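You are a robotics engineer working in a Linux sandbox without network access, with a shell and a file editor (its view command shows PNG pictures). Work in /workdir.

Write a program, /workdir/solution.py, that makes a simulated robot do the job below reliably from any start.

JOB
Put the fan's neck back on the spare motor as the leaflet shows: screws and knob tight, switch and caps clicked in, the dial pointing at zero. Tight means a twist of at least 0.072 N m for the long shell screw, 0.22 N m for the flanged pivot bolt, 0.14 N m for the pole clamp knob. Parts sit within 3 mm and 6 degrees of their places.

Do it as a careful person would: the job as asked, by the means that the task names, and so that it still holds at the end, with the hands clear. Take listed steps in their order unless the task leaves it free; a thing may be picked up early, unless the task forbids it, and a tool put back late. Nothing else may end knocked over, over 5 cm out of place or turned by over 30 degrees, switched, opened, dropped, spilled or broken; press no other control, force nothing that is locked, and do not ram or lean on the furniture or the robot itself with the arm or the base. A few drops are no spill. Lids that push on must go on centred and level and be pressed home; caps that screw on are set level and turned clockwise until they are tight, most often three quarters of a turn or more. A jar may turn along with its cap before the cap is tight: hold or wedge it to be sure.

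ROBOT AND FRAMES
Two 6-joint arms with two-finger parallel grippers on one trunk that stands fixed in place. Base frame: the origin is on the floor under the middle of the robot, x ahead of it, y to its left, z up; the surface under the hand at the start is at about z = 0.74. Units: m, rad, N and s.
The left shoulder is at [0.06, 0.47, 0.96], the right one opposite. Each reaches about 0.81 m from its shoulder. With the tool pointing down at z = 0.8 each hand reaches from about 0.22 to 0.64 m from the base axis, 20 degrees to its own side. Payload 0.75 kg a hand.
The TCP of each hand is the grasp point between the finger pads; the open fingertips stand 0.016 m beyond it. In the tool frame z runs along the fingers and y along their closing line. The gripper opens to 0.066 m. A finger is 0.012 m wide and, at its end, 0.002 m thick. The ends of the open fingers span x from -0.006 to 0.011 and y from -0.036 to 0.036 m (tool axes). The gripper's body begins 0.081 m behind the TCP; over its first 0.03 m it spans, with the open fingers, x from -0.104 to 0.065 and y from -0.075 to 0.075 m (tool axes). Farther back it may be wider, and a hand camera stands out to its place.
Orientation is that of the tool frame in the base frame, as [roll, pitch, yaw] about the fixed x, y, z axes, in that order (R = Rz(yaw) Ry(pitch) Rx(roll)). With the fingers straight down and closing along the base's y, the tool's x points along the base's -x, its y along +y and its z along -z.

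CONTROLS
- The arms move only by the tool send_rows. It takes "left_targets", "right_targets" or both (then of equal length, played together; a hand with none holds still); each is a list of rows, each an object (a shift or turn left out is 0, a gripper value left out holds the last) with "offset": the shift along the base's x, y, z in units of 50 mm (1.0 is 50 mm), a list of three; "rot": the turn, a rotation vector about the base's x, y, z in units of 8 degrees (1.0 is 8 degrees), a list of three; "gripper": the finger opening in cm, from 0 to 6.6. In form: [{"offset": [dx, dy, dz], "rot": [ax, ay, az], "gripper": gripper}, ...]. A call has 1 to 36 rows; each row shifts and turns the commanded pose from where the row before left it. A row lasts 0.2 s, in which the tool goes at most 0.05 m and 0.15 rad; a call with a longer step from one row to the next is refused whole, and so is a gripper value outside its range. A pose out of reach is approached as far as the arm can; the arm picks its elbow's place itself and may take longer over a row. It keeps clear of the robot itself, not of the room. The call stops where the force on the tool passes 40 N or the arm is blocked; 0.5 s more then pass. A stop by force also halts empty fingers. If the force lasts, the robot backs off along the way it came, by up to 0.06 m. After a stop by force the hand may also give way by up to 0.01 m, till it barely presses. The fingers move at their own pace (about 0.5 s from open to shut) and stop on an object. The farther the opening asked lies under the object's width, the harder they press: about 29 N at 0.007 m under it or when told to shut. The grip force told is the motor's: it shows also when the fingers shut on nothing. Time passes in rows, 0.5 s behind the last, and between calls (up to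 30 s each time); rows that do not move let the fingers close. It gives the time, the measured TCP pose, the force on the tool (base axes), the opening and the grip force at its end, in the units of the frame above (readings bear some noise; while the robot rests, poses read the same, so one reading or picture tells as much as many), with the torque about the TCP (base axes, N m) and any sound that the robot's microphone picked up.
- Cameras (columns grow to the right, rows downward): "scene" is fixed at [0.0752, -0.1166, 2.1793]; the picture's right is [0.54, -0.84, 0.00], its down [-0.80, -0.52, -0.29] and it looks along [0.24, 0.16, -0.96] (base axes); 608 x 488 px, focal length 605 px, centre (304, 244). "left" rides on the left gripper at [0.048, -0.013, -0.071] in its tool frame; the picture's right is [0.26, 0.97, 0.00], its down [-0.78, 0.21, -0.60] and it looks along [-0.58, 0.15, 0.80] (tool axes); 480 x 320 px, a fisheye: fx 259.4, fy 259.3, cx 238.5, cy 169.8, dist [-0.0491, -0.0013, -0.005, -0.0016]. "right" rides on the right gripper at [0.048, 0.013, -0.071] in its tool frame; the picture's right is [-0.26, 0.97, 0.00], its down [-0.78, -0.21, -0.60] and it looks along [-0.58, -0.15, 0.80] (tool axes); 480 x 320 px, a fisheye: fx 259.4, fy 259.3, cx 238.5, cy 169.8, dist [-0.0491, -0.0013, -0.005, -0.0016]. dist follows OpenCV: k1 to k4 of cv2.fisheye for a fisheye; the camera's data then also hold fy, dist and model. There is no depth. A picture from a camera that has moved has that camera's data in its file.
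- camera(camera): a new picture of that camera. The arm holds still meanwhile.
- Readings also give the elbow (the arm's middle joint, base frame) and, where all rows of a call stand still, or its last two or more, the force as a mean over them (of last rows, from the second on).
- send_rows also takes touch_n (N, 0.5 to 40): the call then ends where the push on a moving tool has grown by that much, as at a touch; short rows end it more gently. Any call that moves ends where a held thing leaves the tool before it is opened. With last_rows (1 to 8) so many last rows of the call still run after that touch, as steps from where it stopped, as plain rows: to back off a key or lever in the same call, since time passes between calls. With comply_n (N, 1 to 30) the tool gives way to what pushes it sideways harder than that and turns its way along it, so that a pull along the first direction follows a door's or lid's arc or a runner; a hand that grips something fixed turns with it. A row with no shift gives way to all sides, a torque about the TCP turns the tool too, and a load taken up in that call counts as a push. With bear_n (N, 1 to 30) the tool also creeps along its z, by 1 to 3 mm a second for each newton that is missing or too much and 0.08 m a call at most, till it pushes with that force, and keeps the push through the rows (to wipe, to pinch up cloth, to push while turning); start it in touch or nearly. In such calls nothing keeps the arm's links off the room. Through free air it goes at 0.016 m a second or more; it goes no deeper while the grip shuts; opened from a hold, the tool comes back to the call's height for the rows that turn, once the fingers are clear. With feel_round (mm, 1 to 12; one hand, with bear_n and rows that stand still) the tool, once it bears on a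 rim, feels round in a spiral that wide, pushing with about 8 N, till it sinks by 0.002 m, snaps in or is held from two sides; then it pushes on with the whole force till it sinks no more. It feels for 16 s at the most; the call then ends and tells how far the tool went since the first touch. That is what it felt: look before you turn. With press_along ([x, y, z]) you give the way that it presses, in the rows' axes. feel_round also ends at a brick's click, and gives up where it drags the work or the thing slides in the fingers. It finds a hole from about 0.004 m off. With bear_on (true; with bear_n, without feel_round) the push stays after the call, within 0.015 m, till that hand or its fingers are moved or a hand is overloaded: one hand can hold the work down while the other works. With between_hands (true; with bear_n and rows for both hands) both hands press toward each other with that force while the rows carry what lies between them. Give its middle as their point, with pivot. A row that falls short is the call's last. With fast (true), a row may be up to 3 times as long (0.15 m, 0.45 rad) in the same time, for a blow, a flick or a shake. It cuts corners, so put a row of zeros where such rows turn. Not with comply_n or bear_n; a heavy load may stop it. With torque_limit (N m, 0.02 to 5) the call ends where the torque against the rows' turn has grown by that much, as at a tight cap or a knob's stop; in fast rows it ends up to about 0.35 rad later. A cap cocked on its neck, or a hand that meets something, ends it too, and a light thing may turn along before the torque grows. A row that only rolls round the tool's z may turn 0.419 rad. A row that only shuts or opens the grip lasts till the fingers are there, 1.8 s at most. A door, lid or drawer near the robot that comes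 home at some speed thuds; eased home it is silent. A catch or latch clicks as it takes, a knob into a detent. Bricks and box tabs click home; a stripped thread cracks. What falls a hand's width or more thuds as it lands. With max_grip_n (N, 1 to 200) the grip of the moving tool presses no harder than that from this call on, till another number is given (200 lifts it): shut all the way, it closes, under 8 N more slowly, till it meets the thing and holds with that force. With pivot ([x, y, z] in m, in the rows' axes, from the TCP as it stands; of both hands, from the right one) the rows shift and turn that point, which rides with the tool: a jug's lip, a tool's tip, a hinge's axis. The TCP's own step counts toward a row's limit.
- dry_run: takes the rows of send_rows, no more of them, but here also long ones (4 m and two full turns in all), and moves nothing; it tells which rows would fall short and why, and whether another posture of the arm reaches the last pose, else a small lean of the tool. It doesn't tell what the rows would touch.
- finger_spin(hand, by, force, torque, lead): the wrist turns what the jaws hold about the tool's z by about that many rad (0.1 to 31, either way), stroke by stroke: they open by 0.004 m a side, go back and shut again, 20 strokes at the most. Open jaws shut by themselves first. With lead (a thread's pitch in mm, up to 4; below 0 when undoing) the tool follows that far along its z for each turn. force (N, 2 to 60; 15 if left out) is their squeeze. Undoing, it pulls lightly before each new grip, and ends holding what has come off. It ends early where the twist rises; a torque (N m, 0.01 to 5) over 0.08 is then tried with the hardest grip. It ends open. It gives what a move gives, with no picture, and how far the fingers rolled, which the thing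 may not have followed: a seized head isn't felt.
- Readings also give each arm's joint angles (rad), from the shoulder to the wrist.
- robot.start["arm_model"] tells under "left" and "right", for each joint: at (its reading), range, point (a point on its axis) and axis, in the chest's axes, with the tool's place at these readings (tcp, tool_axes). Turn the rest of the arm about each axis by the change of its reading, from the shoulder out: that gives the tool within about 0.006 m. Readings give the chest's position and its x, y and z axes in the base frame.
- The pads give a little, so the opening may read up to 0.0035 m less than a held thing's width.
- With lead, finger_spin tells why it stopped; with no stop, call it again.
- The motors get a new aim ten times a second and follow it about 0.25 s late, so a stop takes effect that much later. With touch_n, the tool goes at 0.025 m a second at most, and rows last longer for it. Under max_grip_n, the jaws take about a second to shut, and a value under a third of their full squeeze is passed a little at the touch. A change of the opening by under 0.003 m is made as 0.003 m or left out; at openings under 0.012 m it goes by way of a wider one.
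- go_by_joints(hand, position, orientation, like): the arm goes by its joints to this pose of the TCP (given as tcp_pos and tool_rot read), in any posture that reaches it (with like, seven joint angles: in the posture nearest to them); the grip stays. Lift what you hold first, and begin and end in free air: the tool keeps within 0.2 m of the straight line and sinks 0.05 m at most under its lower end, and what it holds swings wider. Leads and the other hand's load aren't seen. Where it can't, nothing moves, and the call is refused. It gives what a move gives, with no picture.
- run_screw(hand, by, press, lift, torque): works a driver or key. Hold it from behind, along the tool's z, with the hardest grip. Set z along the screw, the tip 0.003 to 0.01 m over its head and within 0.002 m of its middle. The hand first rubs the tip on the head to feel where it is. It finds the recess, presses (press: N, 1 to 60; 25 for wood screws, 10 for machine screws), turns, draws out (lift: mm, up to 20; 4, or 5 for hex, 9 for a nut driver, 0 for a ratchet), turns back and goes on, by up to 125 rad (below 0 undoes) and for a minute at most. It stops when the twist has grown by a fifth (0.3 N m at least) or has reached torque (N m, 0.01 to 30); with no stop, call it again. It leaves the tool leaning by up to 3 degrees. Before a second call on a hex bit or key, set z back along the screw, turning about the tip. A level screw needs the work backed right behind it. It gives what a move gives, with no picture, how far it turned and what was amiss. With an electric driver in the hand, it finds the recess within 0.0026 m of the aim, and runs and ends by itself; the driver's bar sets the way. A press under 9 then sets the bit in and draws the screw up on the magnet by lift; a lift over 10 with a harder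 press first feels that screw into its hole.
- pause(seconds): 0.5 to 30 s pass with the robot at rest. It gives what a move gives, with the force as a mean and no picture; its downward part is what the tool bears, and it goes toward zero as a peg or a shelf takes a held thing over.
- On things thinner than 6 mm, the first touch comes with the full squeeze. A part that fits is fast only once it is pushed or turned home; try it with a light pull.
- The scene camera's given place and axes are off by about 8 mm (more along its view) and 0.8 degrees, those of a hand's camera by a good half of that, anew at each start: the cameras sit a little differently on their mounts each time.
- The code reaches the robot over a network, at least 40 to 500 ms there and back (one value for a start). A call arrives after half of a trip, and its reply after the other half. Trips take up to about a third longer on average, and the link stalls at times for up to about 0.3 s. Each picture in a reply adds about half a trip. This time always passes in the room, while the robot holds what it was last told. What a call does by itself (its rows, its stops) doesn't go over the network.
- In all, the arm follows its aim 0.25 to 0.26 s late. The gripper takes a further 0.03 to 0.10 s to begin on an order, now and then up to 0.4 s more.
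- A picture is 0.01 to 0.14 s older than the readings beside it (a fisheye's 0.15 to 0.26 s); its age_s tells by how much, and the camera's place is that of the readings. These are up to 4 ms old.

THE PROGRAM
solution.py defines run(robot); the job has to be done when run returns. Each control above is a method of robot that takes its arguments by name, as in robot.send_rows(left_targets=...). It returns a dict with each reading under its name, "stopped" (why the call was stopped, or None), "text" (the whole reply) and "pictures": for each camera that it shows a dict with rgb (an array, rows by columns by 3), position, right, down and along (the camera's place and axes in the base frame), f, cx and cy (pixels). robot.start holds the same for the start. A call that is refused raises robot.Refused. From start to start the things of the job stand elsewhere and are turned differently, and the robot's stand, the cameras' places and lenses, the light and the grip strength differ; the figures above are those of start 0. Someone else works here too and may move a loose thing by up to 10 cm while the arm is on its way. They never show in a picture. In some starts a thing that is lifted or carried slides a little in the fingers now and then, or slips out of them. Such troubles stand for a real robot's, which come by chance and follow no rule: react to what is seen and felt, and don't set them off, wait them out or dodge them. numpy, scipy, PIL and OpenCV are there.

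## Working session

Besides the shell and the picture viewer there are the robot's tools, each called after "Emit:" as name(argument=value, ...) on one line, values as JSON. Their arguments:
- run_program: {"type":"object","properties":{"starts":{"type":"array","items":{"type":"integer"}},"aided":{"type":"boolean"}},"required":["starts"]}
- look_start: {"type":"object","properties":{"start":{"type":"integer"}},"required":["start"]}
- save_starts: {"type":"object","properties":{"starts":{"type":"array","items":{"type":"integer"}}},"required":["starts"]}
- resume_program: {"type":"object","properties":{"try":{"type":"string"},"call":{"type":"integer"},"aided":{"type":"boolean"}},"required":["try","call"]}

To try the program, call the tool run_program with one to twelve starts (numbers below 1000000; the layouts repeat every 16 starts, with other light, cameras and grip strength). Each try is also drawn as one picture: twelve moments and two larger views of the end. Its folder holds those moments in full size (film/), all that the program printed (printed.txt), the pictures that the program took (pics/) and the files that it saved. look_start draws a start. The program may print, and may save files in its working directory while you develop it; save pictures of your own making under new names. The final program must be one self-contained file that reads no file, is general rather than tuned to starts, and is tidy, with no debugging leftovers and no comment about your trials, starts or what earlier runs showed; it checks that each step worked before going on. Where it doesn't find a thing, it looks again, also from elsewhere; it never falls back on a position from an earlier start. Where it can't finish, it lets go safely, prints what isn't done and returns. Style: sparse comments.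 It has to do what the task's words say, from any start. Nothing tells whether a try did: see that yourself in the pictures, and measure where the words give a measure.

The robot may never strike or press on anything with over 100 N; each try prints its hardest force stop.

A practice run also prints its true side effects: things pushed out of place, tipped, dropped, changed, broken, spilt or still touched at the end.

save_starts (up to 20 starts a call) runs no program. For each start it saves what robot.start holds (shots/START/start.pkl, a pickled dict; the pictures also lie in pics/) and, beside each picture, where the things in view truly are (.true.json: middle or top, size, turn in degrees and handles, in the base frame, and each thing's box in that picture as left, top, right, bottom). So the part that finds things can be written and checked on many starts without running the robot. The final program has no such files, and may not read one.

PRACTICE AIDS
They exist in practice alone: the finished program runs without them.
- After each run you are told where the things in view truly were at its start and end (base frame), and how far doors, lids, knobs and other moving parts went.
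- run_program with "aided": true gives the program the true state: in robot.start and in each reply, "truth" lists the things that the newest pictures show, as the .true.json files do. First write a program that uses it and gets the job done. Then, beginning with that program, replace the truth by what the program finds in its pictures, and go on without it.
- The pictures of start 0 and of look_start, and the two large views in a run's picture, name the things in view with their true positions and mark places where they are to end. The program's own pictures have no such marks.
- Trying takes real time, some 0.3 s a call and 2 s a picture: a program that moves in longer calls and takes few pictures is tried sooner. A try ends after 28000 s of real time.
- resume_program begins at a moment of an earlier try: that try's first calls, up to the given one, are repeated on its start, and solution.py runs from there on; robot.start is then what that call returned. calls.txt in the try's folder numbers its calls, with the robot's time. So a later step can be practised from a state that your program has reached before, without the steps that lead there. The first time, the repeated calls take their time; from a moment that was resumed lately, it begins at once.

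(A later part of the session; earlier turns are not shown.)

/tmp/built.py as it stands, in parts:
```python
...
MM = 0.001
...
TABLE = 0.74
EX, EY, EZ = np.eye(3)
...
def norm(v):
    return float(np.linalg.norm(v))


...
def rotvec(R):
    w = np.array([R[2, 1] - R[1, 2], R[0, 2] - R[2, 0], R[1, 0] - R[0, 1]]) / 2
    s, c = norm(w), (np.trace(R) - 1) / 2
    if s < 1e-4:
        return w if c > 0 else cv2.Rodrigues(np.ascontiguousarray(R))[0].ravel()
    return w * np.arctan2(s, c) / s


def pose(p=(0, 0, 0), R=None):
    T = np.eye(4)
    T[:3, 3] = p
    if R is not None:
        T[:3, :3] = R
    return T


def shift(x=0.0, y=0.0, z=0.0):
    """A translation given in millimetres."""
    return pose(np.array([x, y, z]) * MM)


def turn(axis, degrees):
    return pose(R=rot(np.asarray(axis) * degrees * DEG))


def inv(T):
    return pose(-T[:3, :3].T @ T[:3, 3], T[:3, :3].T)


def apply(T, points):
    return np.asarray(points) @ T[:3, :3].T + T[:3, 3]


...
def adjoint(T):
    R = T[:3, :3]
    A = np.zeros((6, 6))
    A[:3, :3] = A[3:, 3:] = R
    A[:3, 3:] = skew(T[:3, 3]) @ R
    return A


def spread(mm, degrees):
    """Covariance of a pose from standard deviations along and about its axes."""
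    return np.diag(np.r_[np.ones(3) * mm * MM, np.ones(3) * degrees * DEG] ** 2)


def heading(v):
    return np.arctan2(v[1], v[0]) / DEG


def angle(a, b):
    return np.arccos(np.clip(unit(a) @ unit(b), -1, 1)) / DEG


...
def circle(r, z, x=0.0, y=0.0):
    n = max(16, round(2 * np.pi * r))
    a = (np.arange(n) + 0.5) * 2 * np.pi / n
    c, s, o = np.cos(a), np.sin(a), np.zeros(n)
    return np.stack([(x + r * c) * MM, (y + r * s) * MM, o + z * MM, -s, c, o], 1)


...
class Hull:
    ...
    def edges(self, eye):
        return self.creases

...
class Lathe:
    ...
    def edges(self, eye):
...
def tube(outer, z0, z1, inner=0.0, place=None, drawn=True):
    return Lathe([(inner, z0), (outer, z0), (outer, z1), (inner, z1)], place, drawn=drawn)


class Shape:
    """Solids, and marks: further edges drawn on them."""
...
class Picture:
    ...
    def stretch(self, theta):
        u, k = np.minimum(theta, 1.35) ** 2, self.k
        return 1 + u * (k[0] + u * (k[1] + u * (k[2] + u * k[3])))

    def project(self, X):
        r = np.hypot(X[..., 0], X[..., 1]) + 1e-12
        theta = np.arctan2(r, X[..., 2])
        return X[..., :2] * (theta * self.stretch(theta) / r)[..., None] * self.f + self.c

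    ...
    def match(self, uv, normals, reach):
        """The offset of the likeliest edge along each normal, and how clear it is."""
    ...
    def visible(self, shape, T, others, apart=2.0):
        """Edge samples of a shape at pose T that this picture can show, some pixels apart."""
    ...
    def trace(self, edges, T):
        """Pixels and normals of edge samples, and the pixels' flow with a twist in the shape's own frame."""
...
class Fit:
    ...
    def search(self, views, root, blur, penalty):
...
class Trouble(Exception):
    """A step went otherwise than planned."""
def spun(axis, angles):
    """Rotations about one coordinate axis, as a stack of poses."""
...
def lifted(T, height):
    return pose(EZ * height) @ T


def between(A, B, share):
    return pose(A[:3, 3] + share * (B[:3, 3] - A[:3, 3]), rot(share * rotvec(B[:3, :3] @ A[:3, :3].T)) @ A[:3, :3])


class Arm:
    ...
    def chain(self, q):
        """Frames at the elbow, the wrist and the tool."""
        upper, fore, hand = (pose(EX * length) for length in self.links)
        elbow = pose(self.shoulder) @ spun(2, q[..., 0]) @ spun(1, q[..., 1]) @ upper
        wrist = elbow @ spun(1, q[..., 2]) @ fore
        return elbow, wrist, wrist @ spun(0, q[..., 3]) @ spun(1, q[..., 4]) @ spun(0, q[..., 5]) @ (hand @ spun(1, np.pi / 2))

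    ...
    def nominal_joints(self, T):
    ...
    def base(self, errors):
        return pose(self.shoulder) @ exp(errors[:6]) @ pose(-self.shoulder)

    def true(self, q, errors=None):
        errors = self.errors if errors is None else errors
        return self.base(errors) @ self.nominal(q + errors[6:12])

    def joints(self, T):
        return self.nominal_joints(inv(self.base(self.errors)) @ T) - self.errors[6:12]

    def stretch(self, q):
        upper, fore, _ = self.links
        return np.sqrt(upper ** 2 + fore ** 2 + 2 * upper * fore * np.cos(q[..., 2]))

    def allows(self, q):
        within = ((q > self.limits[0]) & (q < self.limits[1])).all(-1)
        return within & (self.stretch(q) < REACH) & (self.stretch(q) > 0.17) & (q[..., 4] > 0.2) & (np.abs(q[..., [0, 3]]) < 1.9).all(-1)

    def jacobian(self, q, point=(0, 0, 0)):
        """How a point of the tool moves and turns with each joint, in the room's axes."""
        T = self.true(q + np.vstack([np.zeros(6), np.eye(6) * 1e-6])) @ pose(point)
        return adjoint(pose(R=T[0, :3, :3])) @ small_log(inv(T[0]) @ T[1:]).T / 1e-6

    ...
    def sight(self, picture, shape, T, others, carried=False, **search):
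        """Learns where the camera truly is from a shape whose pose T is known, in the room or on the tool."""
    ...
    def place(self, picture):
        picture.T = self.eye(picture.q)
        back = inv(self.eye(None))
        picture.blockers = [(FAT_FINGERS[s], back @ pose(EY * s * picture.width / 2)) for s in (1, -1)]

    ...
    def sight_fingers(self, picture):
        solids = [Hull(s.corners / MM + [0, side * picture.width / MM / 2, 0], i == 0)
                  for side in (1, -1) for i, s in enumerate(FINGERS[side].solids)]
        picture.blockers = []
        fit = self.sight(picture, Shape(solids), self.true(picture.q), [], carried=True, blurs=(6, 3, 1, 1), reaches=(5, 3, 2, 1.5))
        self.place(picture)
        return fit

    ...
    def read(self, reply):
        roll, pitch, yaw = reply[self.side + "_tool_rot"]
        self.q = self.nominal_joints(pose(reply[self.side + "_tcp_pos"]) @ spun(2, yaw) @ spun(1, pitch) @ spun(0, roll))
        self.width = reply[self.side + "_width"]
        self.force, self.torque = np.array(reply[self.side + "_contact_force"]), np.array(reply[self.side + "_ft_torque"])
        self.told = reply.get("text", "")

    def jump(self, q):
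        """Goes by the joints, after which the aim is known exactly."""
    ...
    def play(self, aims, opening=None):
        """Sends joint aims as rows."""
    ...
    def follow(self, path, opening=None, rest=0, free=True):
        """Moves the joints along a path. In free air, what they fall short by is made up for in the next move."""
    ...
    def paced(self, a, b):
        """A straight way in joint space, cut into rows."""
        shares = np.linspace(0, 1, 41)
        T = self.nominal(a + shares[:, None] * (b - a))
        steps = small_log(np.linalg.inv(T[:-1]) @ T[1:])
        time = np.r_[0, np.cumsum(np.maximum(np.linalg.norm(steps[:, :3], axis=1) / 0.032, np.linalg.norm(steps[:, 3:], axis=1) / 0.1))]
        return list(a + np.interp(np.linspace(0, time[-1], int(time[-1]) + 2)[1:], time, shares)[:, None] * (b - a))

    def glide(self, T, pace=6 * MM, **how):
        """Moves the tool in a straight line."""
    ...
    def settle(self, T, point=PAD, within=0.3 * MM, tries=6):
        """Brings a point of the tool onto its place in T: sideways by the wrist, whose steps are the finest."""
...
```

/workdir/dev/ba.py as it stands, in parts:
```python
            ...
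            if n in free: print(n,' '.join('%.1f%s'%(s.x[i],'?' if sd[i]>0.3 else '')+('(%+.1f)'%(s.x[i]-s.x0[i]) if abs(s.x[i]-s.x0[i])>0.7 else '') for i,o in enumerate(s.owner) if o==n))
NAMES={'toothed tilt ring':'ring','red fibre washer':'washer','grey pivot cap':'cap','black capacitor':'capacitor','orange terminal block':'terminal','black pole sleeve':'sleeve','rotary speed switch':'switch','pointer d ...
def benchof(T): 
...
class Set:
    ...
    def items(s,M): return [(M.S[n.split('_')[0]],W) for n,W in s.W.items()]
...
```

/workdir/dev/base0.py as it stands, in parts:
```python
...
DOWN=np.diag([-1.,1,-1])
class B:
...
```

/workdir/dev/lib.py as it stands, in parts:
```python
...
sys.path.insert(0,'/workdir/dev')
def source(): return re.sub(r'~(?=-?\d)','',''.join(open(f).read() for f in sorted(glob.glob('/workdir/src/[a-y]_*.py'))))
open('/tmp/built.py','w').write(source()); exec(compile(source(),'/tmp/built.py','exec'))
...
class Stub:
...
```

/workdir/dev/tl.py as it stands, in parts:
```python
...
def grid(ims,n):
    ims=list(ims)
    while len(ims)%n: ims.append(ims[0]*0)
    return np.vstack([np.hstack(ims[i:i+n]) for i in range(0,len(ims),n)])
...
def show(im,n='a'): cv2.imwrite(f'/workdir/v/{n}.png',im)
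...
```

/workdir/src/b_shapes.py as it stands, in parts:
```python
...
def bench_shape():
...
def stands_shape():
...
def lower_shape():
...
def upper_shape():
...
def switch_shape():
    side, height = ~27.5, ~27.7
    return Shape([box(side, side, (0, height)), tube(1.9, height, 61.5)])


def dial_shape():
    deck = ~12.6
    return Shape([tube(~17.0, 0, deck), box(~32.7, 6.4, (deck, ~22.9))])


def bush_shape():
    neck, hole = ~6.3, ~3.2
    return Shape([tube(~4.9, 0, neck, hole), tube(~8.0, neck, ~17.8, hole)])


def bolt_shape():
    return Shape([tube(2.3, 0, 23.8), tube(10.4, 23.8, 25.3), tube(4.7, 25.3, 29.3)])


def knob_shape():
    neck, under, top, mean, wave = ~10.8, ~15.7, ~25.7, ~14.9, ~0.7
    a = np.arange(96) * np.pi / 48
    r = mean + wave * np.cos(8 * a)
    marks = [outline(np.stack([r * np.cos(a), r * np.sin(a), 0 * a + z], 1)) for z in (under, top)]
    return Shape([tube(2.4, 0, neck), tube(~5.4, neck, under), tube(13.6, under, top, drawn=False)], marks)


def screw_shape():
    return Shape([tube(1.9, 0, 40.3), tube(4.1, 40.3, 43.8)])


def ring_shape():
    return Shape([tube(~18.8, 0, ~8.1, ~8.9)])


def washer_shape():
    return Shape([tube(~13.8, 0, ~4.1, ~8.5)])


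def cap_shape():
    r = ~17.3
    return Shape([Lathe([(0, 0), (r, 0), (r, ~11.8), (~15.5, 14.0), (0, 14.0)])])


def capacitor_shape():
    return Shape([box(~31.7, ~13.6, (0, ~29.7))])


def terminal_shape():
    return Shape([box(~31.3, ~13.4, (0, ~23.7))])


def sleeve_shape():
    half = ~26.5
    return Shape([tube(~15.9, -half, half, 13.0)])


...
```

View /workdir/runs/006_start0/film.png

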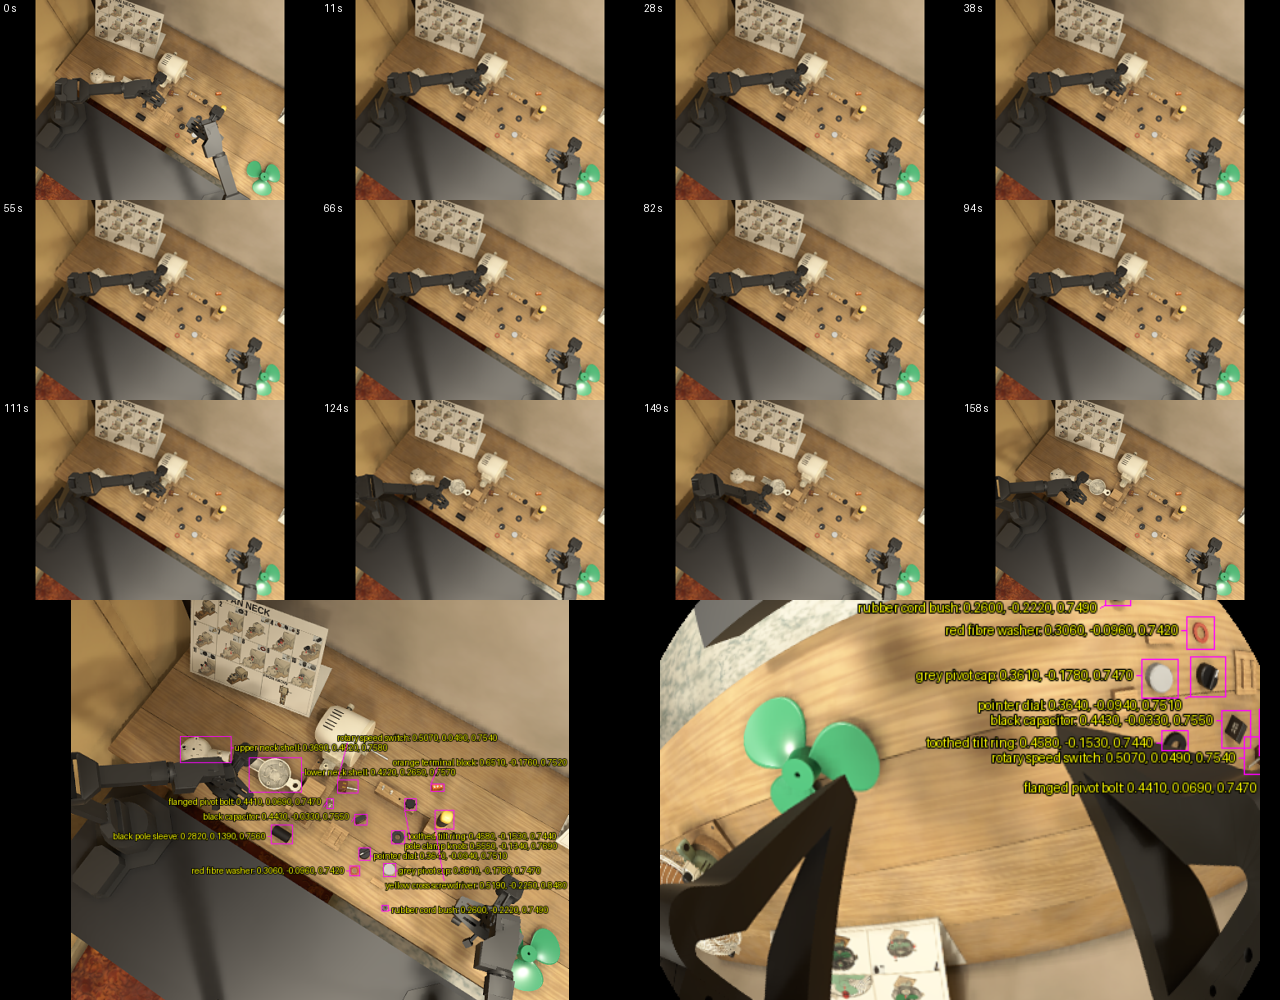

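```bash
cd /workdir; cat > src/e_parts.py <<'E'


# ---------------------------------------------------------------- the parts

ROUND = 24


def pinch(z, width, x=0.0, across=(0,), dislike=0.0):
    """Places where the pads can close on a part: frame (closing along its y), width, and a cost."""
    return [(shift(x, 0, z) @ turn(EZ, a), width * MM, dislike) for a in across]


class Part:
    """A part's kind, and T, where it is believed to be. It looks the same after 1 / fold of a turn about its z."""

    def __init__(self, name, shape, fold, pinches, rests=(0,), tilts=None):
        self.name, self.shape, self.fold = name, shape, fold
        self.T, self.fitted = None, False
        self.turns = spun(2, np.arange(fold) * 2 * np.pi / fold)
        points = np.vstack([shape.edges(eye)[:, :3] for eye in (EX, EY)])
        self.points = points[np.unique((points / (0.13 * shape.radius)).round(), axis=0, return_index=True)[1]]
        self.rests = [turn(EY, r) if np.isscalar(r) else r for r in rests]
        self.rests = [lifted(R, -apply(R, points)[:, 2].min()) for R in self.rests]
        tilts = np.arange(-180, 180, 7.5) if tilts is None else tilts
        grips = [(F @ turn(EZ, flip) @ turn(EY, tilt) @ DOWN @ pose(-PAD), width, dislike)
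                 for F, width, dislike in pinches for flip in ((0, 180) if fold % 2 else (0,)) for tilt in tilts]
        self.grips, self.widths, self.dislikes = map(np.array, zip(*grips))

    def doubt(self, T, mm, degrees):
        """Covariance in the part's frame, from deviations about its middle in the axes that T is given in."""
        A = adjoint(inv(T) @ pose(apply(T, self.shape.middle)))
        A[5] *= self.fold != ROUND
        return A @ spread(mm, degrees) @ A.T


def make_parts():
    around = np.arange(0, 180, 30)
    screws = [Part(f"{side} shell screw", screw_shape(), ROUND, pinch(42.5, 8.2), (87,)) for side in ("left", "right")]
    return dict(
        ring=Part("tilt ring", ring_shape(), ROUND, pinch(5, 37.4) + pinch(7, 37.4, dislike=0.3), (0, 180)),
        lower=Part("lower shell", lower_shape(), 1, pinch(28, 38.6, -59)),
        switch=Part("switch", switch_shape(), 4, pinch(18, 27.5), (0, 90)),
        terminal=Part("terminal block", terminal_shape(), 2, pinch(16, 13.4) + pinch(16, 31.4, across=(90,))),
        capacitor=Part("capacitor", capacitor_shape(), 2, pinch(21, 13.6) + pinch(21, 31.7, across=(90,))),
        sleeve=Part("pole sleeve", sleeve_shape(), ROUND, pinch(0, 31.8), (90,)),
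        upper=Part("upper shell", upper_shape(), 1, pinch(5, 38.6, -59) + pinch(26, 14.4, -79.5, around, 1.0)),
        screw1=screws[0],
        screw2=screws[1],
        washer=Part("washer", washer_shape(), ROUND, pinch(3.6, 27.4) + pinch(5, 27.4, dislike=0.3), (0, 180)),
        bolt=Part("pivot bolt", bolt_shape(), ROUND, pinch(25, 20.8), (71, 180)),
        bush=Part("cord bush", bush_shape(), ROUND, pinch(13, 15.8), (0, 90, 180)),
        cap=Part("pivot cap", cap_shape(), ROUND, pinch(8, 34.6), (0, 180)),
        knob=Part("clamp knob", knob_shape(), 8, pinch(22, 29.6, across=(22.5,)), (0, 52, 90, 180)),
        dial=Part("dial", dial_shape(), 1, pinch(18, 6.4) + pinch(8, 34, across=around, dislike=0.3)),
    )
E
cat > src/f_room.py <<'E'


# ---------------------------------------------------------------- finding a way

def hand_points():
    """Points on a shut hand: place, the way it goes as the jaws open, and the room that it needs."""
    rows = []
    for side, z in itertools.product((1, -1), (15.6, 12, 8, 3, -3, -10, -19, -30, -41)):
        s = (15.6 - z) / 56.6
        for x, y in itertools.product(np.linspace(-3.4 - 5.6 * s, 8.6 + 11.4 * s, 3), (5 * s, 2 + 21 * s)):
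            rows.append((x, side * y, z, side, 0.6 + 4 * s))
    rows += [(x, side * y, -55, side, 6) for side in (1, -1) for x in (-12, 9, 30) for y in (4, 25)]
    rows += [(x, y, -81, 0, 10) for x in np.linspace(-104, 65, 8) for y in np.linspace(-75, 75, 7) if abs(x) < 45 or abs(y) < 30]
    rows += [(x, y, -63, 0, 8) for x in (38, 65) for y in (-30, 0, 30)]
    rows += [(x, y, z, 0, 25) for x in (-110, -65, -20, 25) for y in (-25, 25) for z in (-125, -170)]
    return np.array(rows) * [MM, MM, MM, 0.5, MM]


HAND = hand_points()
FAR = 40 * MM


def keep_out_shape():
    """The screwdriver in its block and the leaflet, beside the cradle."""
    leaflet = [(x + dx, y, z) for x, y in ((66, 590), (142, 166)) for dx, z in ((0, 0), (60, 268), (200, 0))]
    return Shape([tube(19, 105, 212, place=shift(9, -362), drawn=False), tube(4, 70, 105, place=shift(10, -357), drawn=False),
                  Hull(leaflet, False)])


class Room:
    """What stands where, and which moves keep clear of it."""

    def __init__(self, robot):
        self.robot = robot
        self.arms = [Arm(robot, "left"), Arm(robot, "right")]
        shapes = bench_shape(), stands_shape(), keep_out_shape()
        self.bench = Part("cradle", Shape(sum((s.solids for s in shapes), []), sum((s.marks for s in shapes), [])), 1, pinch(0, 0), tilts=[0])
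        self.parts = make_parts()

    def things(self, *but):
        but += tuple(arm.held for arm in self.arms)
        return [(p.shape, p.T) for p in (self.bench, *self.parts.values()) if p.T is not None and p not in but]

    def distance(self, points, things, limit=FAR):
        """From points to the nearest of the things, up to a limit."""
        flat = points.reshape(-1, 3)
        out = np.full(len(flat), limit)
        for shape, T in things:
            ids = np.flatnonzero(((flat - apply(T, shape.middle)) ** 2).sum(1) < (shape.radius + limit) ** 2)
            local = apply(inv(T), flat[ids])
            for solid in shape.solids if len(ids) else ():
                near = ((local > solid.corners.min(0) - limit) & (local < solid.corners.max(0) + limit)).all(1)
                if near.any():
                    out[ids[near]] = np.minimum(out[ids[near]], solid.distance(local[near]))
        return out.reshape(points.shape[:-1])

    def clearance(self, arm, q, opening, things, load=None, enough=10 * MM):
        """The least room to spare around the hand, the forearm and a load, for a stack of joint values."""
        elbow, wrist, tool = (arm.base(arm.errors) @ T for T in arm.chain(q + arm.errors[6:12]))
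        local = HAND[:, :3] + HAND[:, 3:4] * EY * (np.zeros(len(q)) + opening)[:, None, None]
        needs = HAND[:, 4]
        if load is not None:
            local, needs = np.concatenate([local, np.tile(load, (len(q), 1, 1))], 1), np.r_[needs, np.zeros(len(load))]
        points = local @ tool[:, :3, :3].transpose(0, 2, 1) + tool[:, None, :3, 3]
        forearm = wrist[:, None, :3, 3] + np.linspace(0, 0.6, 5)[:, None] * (elbow - wrist)[:, None, :3, 3]
        points, needs = np.concatenate([points, forearm], 1), np.r_[needs, [55 * MM] * 5]
        spare = np.minimum((points[..., 2] - TABLE - needs + 4 * np.maximum(points[..., 2] - TABLE - needs, 0)).min(1), enough)
        for group in (needs < 11 * MM, needs >= 11 * MM):
            gaps = self.distance(points[:, group], things, needs[group].max() + enough) - needs[group]
            spare = np.minimum(spare, gaps.min(1))
        return spare

    def effort(self, arm, tools, openings, things, level=True):
        """A cost for each tool pose; infinite where the hand can't come down to it."""
        cost = np.full(len(tools), np.inf)
        tilt, slope = np.arccos(np.clip(-tools[:, 2, 2], -1, 1)) / DEG, np.abs(tools[:, 2, 1]) / DEG * level
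        ids = np.flatnonzero((tilt < 56) & (slope < 14))
        q, above = arm.joints(tools[ids]), arm.joints(lifted(tools[ids], 45 * MM))
        ok = arm.allows(q) & arm.allows(above) & (np.abs(q[:, 5]) < 2.8)
        ids, q, above = ids[ok], q[ok], above[ok]
        if len(ids):
            spare = self.clearance(arm, q, openings[ids], things, enough=5 * MM)
            cost[ids] = ((tilt[ids] / 32) ** 2 + (slope[ids] / 6) ** 2 + 0.03 * q[:, 5] ** 2 + 0.6 * (1 - spare / (5 * MM)) ** 2
                         + 0.3 * np.exp((arm.stretch(above) - REACH) / (8 * MM)) + np.exp((0.2 - q[:, 4]) / 0.12))
            cost[ids[spare < 0]] = np.inf
        return cost

    def grip_costs(self, arm, part, poses, slack=9 * MM):
        """For each of a part's grips the least cost over equivalent poses, and the pose that has it."""
        poses = np.array(poses)
        tools = (poses[:, None] @ part.grips).reshape(-1, 4, 4)
        cost = self.effort(arm, tools, np.tile(part.widths, len(poses)) + slack, self.things(part)).reshape(len(poses), -1)
        return cost.min(0) + part.dislikes / 2, poses[cost.argmin(0)]

    def free_spots(self, part):
        """Roomy places on the table near the robot: to its left, in the middle and to its right."""
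        x, y = np.meshgrid(np.arange(0.265, 0.48, 0.01), np.arange(-0.36, 0.5, 0.01))
        points = np.stack([x.ravel(), y.ravel(), np.full(x.size, TABLE + 3 * MM)], 1)
        need = part.shape.radius + 32 * MM
        room = self.distance(points, self.things(part), need)
        merits = [5 * room - np.hypot(points[:, 0] - 0.3, points[:, 1] - side) for side in (0.22, 0.0, -0.2)]
        return [points[merit.argmax()] for merit in merits]

    def route(self, part, seats):
        """The first leg of the cheapest way to a seat: the arm, the grip, the part's pose, and where it is set down between."""
        nodes = [part.T @ part.turns, np.array(seats)]
        legs = self.cheapest(part, nodes)
        if not legs or legs[0] > 2.2:
            for spot, rest in itertools.product(self.free_spots(part), part.stays):
                fold = part.fold if abs(rest[2, 2]) > 0.99 else 1
                for yaw in np.arange(0, 360 / fold, 45):
                    T = turn(EZ, yaw) @ rest
                    nodes.append(pose(spot - apply(T, part.shape.middle) * [1, 1, 0]) @ T @ part.turns)
            legs = self.cheapest(part, nodes)
        if not legs:
            raise Trouble(f"no way to take the {part.name}")
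        _, arm, grip, start, target = legs
        return arm, grip, start, None if target == 1 else nodes[target]

    def cheapest(self, part, nodes):
        found = [[self.grip_costs(arm, part, poses, (4 if i == 1 else 9) * MM) for i, poses in enumerate(nodes)] for arm in self.arms]
        costs = np.array([[cost for cost, _ in row] for row in found]).transpose(1, 0, 2).reshape(len(nodes), -1)
        both = costs[:, None] + costs[None]
        leg = both.min(2) + 1.0
        remaining = np.where(np.arange(len(nodes)) == 1, 0, np.inf)
        for _ in range(3):
            remaining = np.minimum(remaining, (leg + remaining).min(1))
        target = 1 + int((leg[0] + remaining)[1:].argmin())
        if not np.isfinite(leg[0, target] + remaining[target]):
            return None
        side, grip = divmod(int(both[0, target].argmin()), len(part.grips))
        return leg[0, target] + remaining[target], self.arms[side], grip, found[side][0][1][grip], target

    def travel(self, arm, goal, opening=None):
        """Brings an arm to joint values over whatever stands between, with the other arm out of the way."""
        load = None if arm.held is None else apply(arm.grasp, arm.held.points)
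        width, things = max(arm.width, opening or 0), self.things()
        ends = self.clearance(arm, np.array([arm.q, goal]), width, things, load, 25 * MM)
        ways = []
        for rise in (0, 0.06, 0.12, 0.2, 0.3, 0.45, 0.6):
            stops = [arm.q, *(np.clip(q + rise * np.array([0, -1, 0, 0, 1, 0]), *arm.limits) for q in (arm.q, goal) if rise), goal]
            path = sum((arm.paced(a, b) for a, b in zip(stops, stops[1:])), [])
            fine = np.vstack([np.linspace(a, b, 2, endpoint=False) for a, b in zip([arm.q, *path], path)])
            gone = np.r_[0, np.cumsum(np.abs(np.diff(fine, axis=0)) @ [0.5, 0.5, 0.35, 0.2, 0.2, 0.1])]
            need = np.minimum(np.minimum(ends[0] + gone / 5, ends[1] + (gone[-1] - gone) / 5), 25 * MM) - 3 * MM
            ways.append(((self.clearance(arm, fine, width, things, load, 25 * MM) - need).min(), path))
            if ways[-1][0] > 0:
                break
        spare, path = max(ways, key=lambda way: way[0])
        if spare < -12 * MM:
            raise Trouble("no clear way")
        arm.follow(path, opening, rest=1)
E
python - <<'E'
f='/workdir/src/e_parts.py'; t=open(f).read()
t=t.replace("rests=(0,), tilts=None):","rests=(0,), stays=1, tilts=None):").replace("        tilts = np.arange","        self.stays = self.rests[:stays]\n        tilts = np.arange")
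t=t.replace("pinch(18, 27.5), (0, 90))","pinch(18, 27.5), (0, 90), 2)").replace("(0, 52, 90, 180))","(52, 90, 0, 180), 2)")
open(f,'w').write(t)
E
```

```text
(no output)
```

```bash
cd /workdir; cat >> src/e_parts.py <<'E'


class Seat:
    """Where a part goes on its base part. It first meets something `entry` millimetres higher, with its point `lead`."""

    def __init__(self, base, T, entry, lead=(0, 0, 0), drop=0.0, push=0.0, thread=0.0, torque=0.0):
        self.base, self.T, self.push, self.torque = base, T, push, torque
        self.entry, self.lead, self.drop, self.thread = entry * MM, np.array(lead) * MM, drop * MM, thread * MM


# In the leaflet's order.
SEATS = dict(
    ring=Seat(None, shift(0, 0, 57.7), 21.5),
    lower=Seat(None, shift(-71.7, 0, 45.4), 13.5, (71.7, 0, 21)),
    switch=Seat("lower", shift(0.1, 0, 5.7), 5, push=28),
    terminal=Seat("lower", shift(25.8, 0, 5.7) @ turn(EZ, 90), 5),
    capacitor=Seat("lower", shift(-25.7, 0, 5.7) @ turn(EZ, 90), 5),
    sleeve=Seat("lower", shift(-77, 0, 30.3) @ turn(EY, 90), 5, drop=3.5),
    upper=Seat("lower", shift(0, 0, 30.6), 9),
    screw1=Seat("upper", shift(0, 34.8, -10.8), 40.3, thread=14, torque=0.072),
    screw2=Seat("upper", shift(0, -34.8, -10.8), 40.3, thread=14, torque=0.072),
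    washer=Seat(None, shift(0, 0, 75.2), 4),
    bolt=Seat(None, shift(0, 0, 55.5), 23.7, thread=20, torque=0.22),
    bush=Seat("upper", shift(31, 0, 30.1), 6.3, push=28),
    cap=Seat(None, shift(0, 0, 75.2), 10, push=28),
    knob=Seat("upper", shift(-79.5, 0, 20), 11, thread=9, torque=0.14),
    dial=Seat("upper", shift(0, 0, 30.5) @ turn(EZ, 90), 6.5, push=28),
)
E
cat > dev/aid.py <<'E'


NAMES={'toothed tilt ring':'ring','red fibre washer':'washer','grey pivot cap':'cap','black capacitor':'capacitor','orange terminal block':'terminal','black pole sleeve':'sleeve','rotary speed switch':'switch','pointer dial':'dial','lower neck shell':'lower','upper neck shell':'upper','rubber cord bush':'bush','flanged pivot bolt':'bolt','pole clamp knob':'knob'}
def true_bench(truth):
    c=[t for t in truth if 'driver' in t['name']][0]['centre']; return pose([0.51+round((c[0]-0.519)*20)/20,0.13+round((c[1]+0.225)*20)/20,TABLE])
def true_pose(t,part,yaw=None):
    k=NAMES.get(t['name'],'screw'); R=turn(EZ,t['yaw'] if yaw is None else yaw)@turn(EY,t['tilt'])
    if k in('lower','upper'): R=R@turn(EZ,90)
    if k=='sleeve': R=turn(EZ,t['yaw']+90)@turn(EY,90)
    return pose(t['centre'])@R@pose(-part.shape.middle)
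def fill(room,truth,B=None):
    B0=true_bench(truth); room.bench.T=B=B0 if B is None else B
    for t in truth:
        if t['name'] in NAMES: p=room.parts[NAMES[t['name']]]; p.T=B@inv(B0)@true_pose(t,p)
    room.parts['screw1'].T=B@shift(45,-172,4); room.parts['screw2'].T=B@shift(45,-200,4)
E
cat >> dev/lib.py <<'E'
exec(open('/workdir/dev/aid.py').read())
def shot(s):
    d=pickle.load(open(f'/workdir/shots/{s}/start.pkl','rb')); T={}
    for k in ('scene','left','right'):
        for t in json.load(open(f'/workdir/shots/{s}/pics/000_{k}.true.json'))['things']: T[t['name']]=t
    return d,list(T.values())
E
cat > dev/t3.py <<'E'
from lib import *
for s in map(int,sys.argv[1:]):
    d,truth=shot(s); room=Room(Stub(d)); fill(room,truth); out=[]; t0=time.time()
    for k,seat in SEATS.items():
        p=room.parts[k]; S=(room.parts[seat.base] if seat.base else room.bench).T@seat.T; txt=k[:4]+':'
        try:
            for i in range(4):
                if p.T is None: break
                seats=lifted(S,seat.drop+seat.thread)@p.turns
                arm,g,st,via=room.route(p,seats); c,P=room.grip_costs(arm,p,seats if via is None else via,0.004)
                tl=lambda T:round(angle((T@p.grips[g])[:3,2],-EZ)); txt+='%s%d/%d'%(arm.side[0].upper(),tl(st),tl(P[g])); p.T=P[g]
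                if via is None: break
        except Trouble: txt+='!!!'
        p.T=S; out.append(txt)
    print(s,*out,'%.1fs'%(time.time()-t0))
E
cd dev; export OMP_NUM_THREADS=1 OPENBLAS_NUM_THREADS=1; python t3.py $(seq 0 15)
```

```text
0 ring:R8/8L0/0 lowe:L0/0 swit:!!! term:!!! capa:R0/0L0/0 slee:!!! uppe:L0/0 scre:L38/38 scre:R30/30 wash:L8/8 bolt:!!! bush:R0/0L0/0 cap:R0/0L0/0 knob:R30/30 dial:L15/15 7.0s
1 ring:R0/0L0/0 lowe:L0/0 swit:L23/23 term:L8/8 capa:R45/45L0/0 slee:R15/15L0/0 uppe:L0/0 scre:L38/38 scre:R30/30 wash:L8/8 bolt:R4/4L34/38 bush:L23/23 cap:R8/8L0/0 knob:R38/38 dial:R0/0L0/0 7.3s
2 ring:L30/30 lowe:L0/0 swit:L45/45 term:L0/0 capa:L0/0 slee:L0/0 uppe:L0/0 scre:L15/15 scre:L23/23 wash:L0/0 bolt:!!! bush:L0/0 cap:R0/0L0/0 knob:!!! dial:R8/8L0/0 5.5s
3 ring:R0/0L0/0 lowe:L0/0 swit:L0/0L45/45 term:L30/30 capa:L0/0 slee:!!! uppe:L0/0 scre:L0/0 scre:L8/8 wash:L0/0 bolt:!!! bush:L0/0 cap:L8/8 knob:L30/30 dial:L8/8 5.3s
4 ring:L15/15 lowe:L0/0 swit:L0/0L45/45 term:R23/23L0/0 capa:L0/0 slee:L0/0 uppe:L0/0 scre:L8/8 scre:L8/8 wash:L0/0 bolt:!!! bush:L23/23 cap:L0/0 knob:L0/0 dial:L0/0 4.1s
5 ring:L8/8 lowe:L0/0 swit:R0/0L45/45 term:!!! capa:R0/0L0/0 slee:!!! uppe:L0/0 scre:L38/38 scre:R30/30 wash:R7/15L0/0 bolt:!!! bush:R0/0L0/0 cap:L23/23 knob:R30/30 dial:R8/8L0/0 7.1s
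6 ring:L0/0 lowe:L0/0 swit:L45/45 term:R0/0L0/0 capa:L38/38L0/0 slee:L23/23L0/0 uppe:L0/0 scre:L0/0 scre:L8/8 wash:L0/0 bolt: bush:L0/0 cap:R0/0L0/0 knob:!!! dial:L0/0 3.8s
7 ring:L0/0 lowe:L0/0 swit:!!! term:L0/0 capa:R8/8L0/0 slee:L0/0 uppe:L0/0 scre:L15/15 scre:L23/23 wash:L8/8 bolt:!!! bush:L0/0 cap:L8/8 knob:!!! dial:R23/23L0/0 4.4s
8 ring:R0/0L0/0 lowe:L0/0 swit:L0/0L45/45 term:R0/0L0/0 capa:L15/15 slee:!!! uppe:L0/0 scre:L15/15 scre:L23/23 wash:L0/0 bolt:L26/45 bush:L0/0 cap:L0/0 knob:L30/30 dial:R15/15L0/0 5.2s
9 ring:R8/8L0/0 lowe:L0/0 swit:!!! term:R8/8L0/0 capa:L30/30 slee:!!! uppe:L0/0 scre:L0/0 scre:L8/8 wash:L0/0 bolt:L34/38 bush:L30/30 cap:L0/0 knob:!!! dial:L0/0 4.2s
10 ring:R8/8L8/8 lowe:L0/0 swit:!!! term:R0/0L0/0 capa:!!! slee:!!! uppe:L0/0 scre:R38/38 scre:R23/23 wash:R0/0L8/8 bolt:R4/4L34/38 bush:R0/0L0/0 cap:R0/0L8/8 knob:R53/53 dial:R0/0L0/0 7.7s
11 ring:R15/15L0/0 lowe:L15/15 swit:L0/0L45/45 term:L38/38 capa:L0/0 slee:L8/8L0/0 uppe:L0/0 scre:L8/8 scre:L15/15 wash:L0/0 bolt:L41/30 bush:L0/0 cap:L0/0 knob:!!! dial:L0/0 4.3s
12 ring:L0/0 lowe:L0/0 swit:!!! term:L0/0 capa:R8/8L0/0 slee:!!! uppe:L0/0 scre:L30/30 scre:L30/30 wash:L0/0 bolt:R10/4L34/38 bush:R0/0L0/0 cap:R8/8L0/0 knob:!!! dial:R0/0L0/0 6.4s
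13 ring:R30/30 lowe:L0/0 swit:R0/0L45/45 term:L8/8 capa:R15/15 slee:!!! uppe:L0/0 scre:R23/23 scre:R8/8 wash:R8/8L15/15 bolt:!!! bush: cap:R0/0L15/15 knob:R8/8 dial:R15/15 7.0s
14 ring:R0/0L0/0 lowe:L0/0 swit:!!! term:L8/8 capa:!!! slee:R0/0L0/0 uppe:L0/0 scre:L38/38 scre:R30/30 wash:R0/0L0/0 bolt:!!! bush:R23/23L0/0 cap:L0/0 knob:!!! dial:R0/0L0/0 7.7s
15 ring:R0/0L0/0 lowe:L0/0 swit:L38/53 term:L8/8 capa:L0/0 slee:L0/0 uppe:L0/0 scre:L15/15 scre:L23/23 wash:L8/8 bolt:!!! bush:L15/15 cap:L23/23 knob:R45/45 dial:R8/8L0/0 5.5s
```

```bash
cd /workdir
cat > src/g_hands.py <<'E'


# ---------------------------------------------------------------- taking and setting down

def note(*words):
    """Development hook."""


class Hands(Room):
    """Looks, takes parts and sets them down."""

    def parked(self, arm):
        return arm.nominal_joints(pose([0.3, arm.shoulder[1], TABLE + 0.27]) @ DOWN)

    def go(self, arm, T, opening=None):
        for other in self.arms:
            if other is not arm and np.abs(other.q - self.parked(other))[:3].max() > 0.1:
                self.travel(other, np.r_[self.parked(other)[:5], np.clip(other.q[5], -0.5, 0.5)])
        q = arm.joints(T)
        if not arm.allows(q):
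            raise Trouble("that lies out of reach")
        self.travel(arm, q, opening)

    def look(self, arm):
        picture = arm.picture()
        fresh = len(arm.sightings) < 6
        arm.sight(picture, self.bench.shape, self.bench.T, self.things(self.bench),
                  blurs=(8, 4, 2, 1) if fresh else (1,), reaches=(5, 3, 2, 1.5) if fresh else (3, 2, 1.5))
        if arm.held is not None:
            picture.blockers.append((arm.held.shape, inv(arm.eye(None)) @ arm.grasp))
        return picture

    def refine(self, part, pictures, mm, degrees, blurs=(2, 1)):
        fit = Fit(part.shape, part.T, part.doubt(part.T, mm, degrees), pictures, self.things(part), blurs)
        note("refine", part, pictures, fit)
        if fit.count > 20 and fit.score > 0.25:
            part.T = fit.T
        return fit

    def check_grasp(self, arm, picture, mm=(0.7, 0.3, 0.7), degrees=(1.5, 2.5, 1.5)):
        """Measures how the held part sits in the fingers."""
        part, tool = arm.held, arm.true(picture.q)
        picture.blockers.pop()
        fit = Fit(part.shape, tool @ arm.grasp, part.doubt(arm.grasp, mm, degrees), [picture], self.things(), (2, 1))
        note("grasp", part, [picture], fit, tool @ arm.grasp)
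        if fit.count > 15 and fit.score > 0.25:
            arm.grasp = inv(tool) @ fit.T
        picture.blockers.append((part.shape, inv(arm.eye(None)) @ arm.grasp))
        return fit

    def hover(self, arm, T, opening, least=25 * MM):
        """The lowest pose over T from which the hand can travel."""
        load = None if arm.held is None else apply(arm.grasp, arm.held.points)
        poses = np.array([lifted(T, h) for h in least + np.arange(0, 60, 5) * MM])
        q = arm.joints(poses)
        ok = arm.allows(q)
        if not ok.any():
            raise Trouble("that lies out of reach")
        return poses[ok][self.clearance(arm, q[ok], opening, self.things(), load, 18 * MM).argmax()]

    def roomiest(self, arm, T, width, things, most=16):
        """The widest opening round a part for which the fingers have room."""
        openings = np.minimum(width + np.linspace(most, 4, 7) * MM, WIDEST)
        return openings[self.clearance(arm, np.tile(arm.joints(T), (7, 1)), openings, things, enough=2 * MM).round(4).argmax()]

    def come_down(self, arm, T, above, point=PAD, opening=None, within=0.3 * MM):
        """Stops a height over T, with a point of the tool plumb over its place."""
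        if arm.tool[2, 3] - T[2, 3] > above + 9 * MM:
            arm.glide(lifted(T, above + 6 * MM), 12 * MM, opening=opening)
        arm.glide(lifted(T, above), 3 * MM, opening=opening)
        miss = arm.settle(lifted(T, above), point, within)
        note("settled", arm, lifted(T, above), point)
        return miss

    def take(self, arm, part, grip, start):
        offset, width = inv(part.T) @ start @ part.grips[grip], part.widths[grip]
        self.go(arm, self.hover(arm, part.T @ offset, WIDEST, 30 * MM), WIDEST)
        self.refine(part, [self.look(arm)], (2, 2, 0.3), (0.3, 0.3, 3))
        T = part.T @ offset
        self.come_down(arm, T, 7 * MM, opening=self.roomiest(arm, T, width, self.things(part)), within=0.5 * MM)
        self.come_down(arm, T, 0, within=0.4 * MM)
        arm.grip(0)
        note("gripped", arm, T, PAD)
        if not -5 * MM < arm.width - width < 4 * MM:
            arm.grip(width + 12 * MM)
            arm.glide(lifted(T, 40 * MM), 15 * MM)
            raise Trouble(f"the {part.name} isn't in the fingers")
        arm.held, arm.grasp = part, inv(part.grips[grip])
        arm.grasp = pose((apply(inv(arm.tool) @ T, PAD) - PAD) * [1, 0, 1]) @ arm.grasp
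        arm.glide(self.hover(arm, T, width, 40 * MM), 10 * MM, rest=1)
        self.check_grasp(arm, self.look(arm))

    def placing(self, arm, poses):
        """Of equivalent poses for the held part, the index of the handiest."""
        tools = poses @ inv(arm.grasp)
        for rise in (0, 2, 5):
            cost = self.effort(arm, lifted(tools, rise * MM), np.full(len(tools), arm.width + 4 * MM), self.things(), level=False)
            if np.isfinite(cost).any():
                return int((cost + 0.05 * np.abs(arm.joints(tools)[:, 5] - arm.q[5])).argmin())
        raise Trouble(f"no way to set the {arm.held.name} down")

    def sink(self, arm, T, force=6.0, pace=4 * MM):
        """Lowers the tool to T in steps, till it bears; tells how far above T it is then."""
        free = max(arm.force[2], 3.0)
        for _ in range(25):
            left = arm.tool[2, 3] - T[2, 3]
            if left < 0.5 * MM or arm.force[2] - free > force:
                break
            arm.glide(lifted(T, max(left - pace, 0)), 3 * MM, free=False)
            note("sink", arm, T, PAD)
            if arm.tool[2, 3] - T[2, 3] > left - 0.3 * min(pace, left):
                arm.lag[1] += 0.003
        return arm.tool[2, 3] - T[2, 3]

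    def press(self, arm, force, point):
        """Bears straight down through a point of the tool, then eases off."""
        aim = arm.aim
        for _ in range(8):
            missing = force - arm.force[2]
            if missing < 1.5:
                break
            arm.play([arm.aim - arm.jacobian(arm.q, point)[2] * min(0.8 * missing, 10) / STIFFNESS])
            note("press", arm, arm.tool, PAD)
        arm.play([aim])

    def let_go(self, arm):
        part, T = arm.held, arm.tool
        arm.grip(self.roomiest(arm, T, arm.width + 2 * MM, self.things(), 10))
        part.T, arm.held = T @ arm.grasp, None
        arm.glide(self.hover(arm, T, WIDEST, 30 * MM), 8 * MM)
        arm.grip(WIDEST)

    def set_down(self, arm, poses):
        part, goal = arm.held, poses[self.placing(arm, poses)]
        T = goal @ inv(arm.grasp)
        self.go(arm, self.hover(arm, T, arm.width))
        self.come_down(arm, T, 3 * MM, within=1.5 * MM)
        self.sink(arm, lifted(T, -0.5 * MM), 3)
        self.let_go(arm)
        part.T = pose((part.T[:3, 3] - goal[:3, 3]) * [1, 1, 0]) @ goal
        self.refine(part, [self.look(arm)], (2, 2, 0.1), (0.1, 0.1, 4))
E
cat > src/j_job.py <<'E'


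# ---------------------------------------------------------------- the job

class Job(Hands):
    def survey(self):
        for arm in self.arms:
            arm.jump(self.parked(arm))
        self.pictures = []
        for arm, side in zip(self.arms, (1, -1)):
            for (x, y, z), yaw, lean in (((0.36, 0.16, 0.27), -20, 30), ((0.40, 0.30, 0.22), -80, 10), ((0.33, 0.03, 0.17), 35, 15),
                                         ((0.42, 0.10, 0.25), -140, 25), ((0.30, 0.20, 0.15), -35, 0)):
                self.go(arm, pose([x, side * y, TABLE + z]) @ turn(EZ, side * yaw) @ turn(EY, lean) @ DOWN, WIDEST)
                picture = self.look(arm)
                if len(self.pictures) % 5 < 2:
                    note("fingers", arm.sight_fingers(picture).score)
                self.pictures.append(picture)
            note("calibrated", len(arm.sightings), arm.errors * 1000)

    def insert(self, arm, key):
        part, seat = arm.held, SEATS[key]
        base = self.parts.get(seat.base, self.bench)
        rise = seat.drop + seat.thread
        spin = part.turns[self.placing(arm, lifted(base.T @ seat.T, rise) @ part.turns)]
        self.go(arm, self.hover(arm, base.T @ seat.T @ spin @ inv(arm.grasp), arm.width, seat.entry + 18 * MM))
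        picture = self.look(arm)
        self.check_grasp(arm, picture)
        if seat.base:
            self.refine(base, [picture], (0.4, 0.4, 0.2), 0.3, (1,))
        T, lead = base.T @ seat.T @ spin @ inv(arm.grasp), apply(arm.grasp, seat.lead)
        self.come_down(arm, T, seat.entry + 2.5 * MM, lead)
        note("picture", arm)
        left = self.sink(arm, lifted(T, seat.drop or -1.5 * MM))
        if seat.push:
            self.press(arm, seat.push, lead)
        note("inserted", arm, T, lead)
        note("picture", arm)
        self.let_go(arm)
        self.refine(part, [self.look(arm)], 1, 1.5)

    def fit_part(self, key):
        part, seat = self.parts[key], SEATS[key]
        base = self.parts.get(seat.base, self.bench)
        for _ in range(4):
            arm, grip, start, stop = self.route(part, lifted(base.T @ seat.T, seat.drop + seat.thread) @ part.turns)
            note("route", key, arm.side, stop is None, angle((start @ part.grips[grip])[:3, 2], -EZ))
            self.take(arm, part, grip, start)
            if stop is None:
                return self.insert(arm, key)
            self.set_down(arm, stop)
E
```

```text
(no output)
```

```bash
cd /workdir; cat > dev/hooks.py <<'E'


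import pickle,time,os,traceback,re
np.set_printoptions(linewidth=220,suppress=True,precision=1)
cv2.setNumThreads(1)
class Spy:
    def __init__(s,r,n=0): s.r=r; s.start=r.start; s.Refused=r.Refused; s.n=n; s.last=r.start; s.truth=r.start.get('truth'); s.f=open('calls.pkl','wb'); pickle.dump((n,'start',{},r.start),s.f)
    def __getattr__(s,name):
        if name.startswith('__'): raise AttributeError(name)
        def call(**k):
            r=getattr(s.r,name)(**k); s.n+=1; s.truth=r.get('truth') or s.truth
            pickle.dump((s.n,name,k,{a:b for a,b in r.items() if a!='truth' or name=='camera'}),s.f)
            if 'clock' in r:
                s.last=r; t=[l for l in r['text'].split('\n') if l and not re.match(r'(left_|right_|chest|clock|truth|stops so|left joints allow|right joints allow)',l)]
                if t: say('TEXT',*t)
            return r
        return call
LOGF=None; SPY=None; JOB=None; T0=time.time()
def fmt(v): return ','.join('%.1f'%x for x in np.ravel(v))
def say(*w):
    print(SPY.n,'%.0fs'%SPY.last['clock'],*[fmt(x) if isinstance(x,np.ndarray) else '%.2f'%x if isinstance(x,float) else x for x in w],file=LOGF,flush=True)
def crop(p,part,T,name,others=()):
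    X=apply(inv(p.T)@T,part.shape.middle[None]); k=min(6,150/(max(part.shape.radius*1.1,0.03)/norm(X)*260)); c=p.project(X)[0]
    M=np.array([[-k,0,150+k*c[0]],[0,-k,150+k*c[1]]]); im=cv2.warpAffine(p.rgb[:,:,::-1].copy(),M,(300,300),flags=cv2.INTER_CUBIC); E=p.visible(part.shape,T,list(others),3)
    for q in (p.trace(E,T)[0]@M[:,:2].T+M[:,2] if len(E) else ()): cv2.circle(im,tuple(np.round(q*8).astype(int)),5,(255,255,0),-1,cv2.LINE_AA,3)
    cv2.putText(im,'%d %s'%(SPY.n,name),(3,14),0,0.5,(0,255,0),1); cv2.imwrite('ov/%04d_%s.jpg'%(SPY.n,name.replace(' ','_')),im)
def true_of(part):
    if not SPY.truth: return None
    key=[k for k,p in JOB.parts.items() if p is part][0]; c=[t for t in SPY.truth if NAMES.get(t['name'],'screw' if 'shell screw' in t['name'] else '')==key.rstrip('12')]
    return c
def off_truth(part,T):
    c=true_of(part)
    if not c: return ''
    m=apply(true_bench(SPY.truth)@inv(JOB.bench.T)@T,part.shape.middle); t=min(c,key=lambda t:norm(m-t['centre']))
    return 'est-true %s tilt %.0f/%s yaw %.0f/%s'%(fmt((m-t['centre'])*1000),angle(T[:3,2],EZ),t['tilt'],heading(T[:3,0]),t['yaw'])
def note(what,*a):
    if what in('refine','grasp'):
        part,pics,fit=a[:3]; T=a[3] if len(a)>3 else part.T; m=part.shape.middle
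        say(what,part.name,'n',fit.count,'score',fit.score,'moved',(apply(fit.T,m)-apply(T,m))*1000,rotvec(fit.T[:3,:3]@T[:3,:3].T)/DEG,off_truth(part,fit.T))
        crop(pics[-1],part,fit.T,what+' '+part.name,JOB.things(part))
    elif what in('settled','gripped','sink','press','inserted'):
        arm,T,pt=a; say(what,(apply(arm.tool,pt)-apply(T,pt))*1000,'rot',rotvec(arm.tool[:3,:3]@T[:3,:3].T)/DEG,'F',arm.force,'w %.1f z %.1f'%(arm.width*1000,(arm.tool[2,3]-TABLE)*1000),*(('lag',arm.lag*1000) if what=='settled' else ()))
    elif what=='picture':
        arm=a[0]
        if CFG.get('extra') and arm.held is not None:
            p=arm.picture(); crop(p,arm.held,arm.tool@arm.grasp,'at '+arm.held.name,JOB.things()); say('held',off_truth(arm.held,arm.tool@arm.grasp))
    else: say(what,*a)
ARMKEYS=('errors','doubt','sightings','aim','way','lag','in_step','grasp')
def snapshot(key):
    J=JOB; pickle.dump(dict(n=SPY.n,start=SPY.start,bench=J.bench.T,parts={k:(p.T,p.fitted) for k,p in J.parts.items()},arms=[{k:getattr(a,k) for k in ARMKEYS} for a in J.arms]),open('state_%s.pkl'%key,'wb'))
    say('STEP',key,'real %.0f cpu %.0f'%(time.time()-T0,time.process_time()))
def begin(robot):
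    global LOGF,SPY,JOB
    os.makedirs('ov',exist_ok=True); LOGF=open('log.txt','w'); SPY=Spy(robot)
    if CFG.get('state'):
        S=pickle.load(open('/workdir/runs/%s/state_%s.pkl'%CFG['state'],'rb')); SPY.start=S['start']; SPY.n=S['n']
    JOB=Job(SPY)
    if CFG.get('state'):
        JOB.bench.T=S['bench']
        for k,v in S['parts'].items(): JOB.parts[k].T,JOB.parts[k].fitted=v
        for a,d in zip(JOB.arms,S['arms']): a.__dict__.update(d); a.read(robot.start)
    return JOB
def run(robot):
    job=begin(robot)
    try: main(job)
    except Exception: say(traceback.format_exc()); print(traceback.format_exc()[-200:])
    snapshot('end'); SPY.f.close()
E
cat > dev/m_aided.py <<'E'
def main(job):
    if not CFG.get('state'):
        fill(job,SPY.truth); job.survey(); fill(job,SPY.truth)
        for p in job.pictures: p.arm.place(p)
        for t in SPY.truth:
            k=NAMES.get(t['name'])
            if k and (t['tilt']%180 or k=='knob'):
                part=job.parts[k]; fits=[Fit(part.shape,T,part.doubt(T,1,(1,1,5)),job.pictures,job.things(part),()) for T in [true_pose(t,part,y) for y in range(0,360 if t['tilt']%180 else 45,10)]]
                f=max(fits,key=lambda f:f.score); part.T=f.T; say('yaw',k,f.score)
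    for key in CFG['steps']:
        snapshot(key); job.fit_part(key)
E
cat > dev/mk.py <<'E'
# mk.py main.py "dict(...)"  -> development build ; mk.py final -> plain build
import sys,glob,re
src=re.sub(r'~(?=-?\d)','',''.join(open(f).read() for f in sorted(glob.glob('/workdir/src/[a-y]_*.py'))))
R=lambda f:open('/workdir/dev/'+f).read()
open('/workdir/solution.py','w').write("import os\nos.environ['OPENBLAS_NUM_THREADS']='1'\n"+src+R('aid.py')+R('hooks.py')+'CFG=%s\n'%sys.argv[2]+R(sys.argv[1]))
E
cat > dev/ov.py <<'E'
# ov.py run [from to] [filter]
import sys,glob,cv2
from tl import *
d=glob.glob('/workdir/runs/'+sys.argv[1]+('' if 'start' in sys.argv[1] else '*'))[0]; a,b=map(int,sys.argv[2:4]) if len(sys.argv)>3 else (0,99999)
import re
F=[f for f in sorted(glob.glob(d+'/ov/*.jpg')) if a<=int(f.split('/')[-1][:4])<=b and (len(sys.argv)<5 or re.search(sys.argv[4],f))][:25]
show(grid([cv2.imread(f) for f in F],min(5,len(F))))
E
cd dev; python mk.py m_aided.py "dict(extra=1,steps=['ring','lower','switch','terminal','capacitor','sleeve','upper'])"; python -c "
import sys; sys.path.insert(0,'/workdir'); import solution"; rm -rf /workdir/__pycache__
```

```text
(no output)
```

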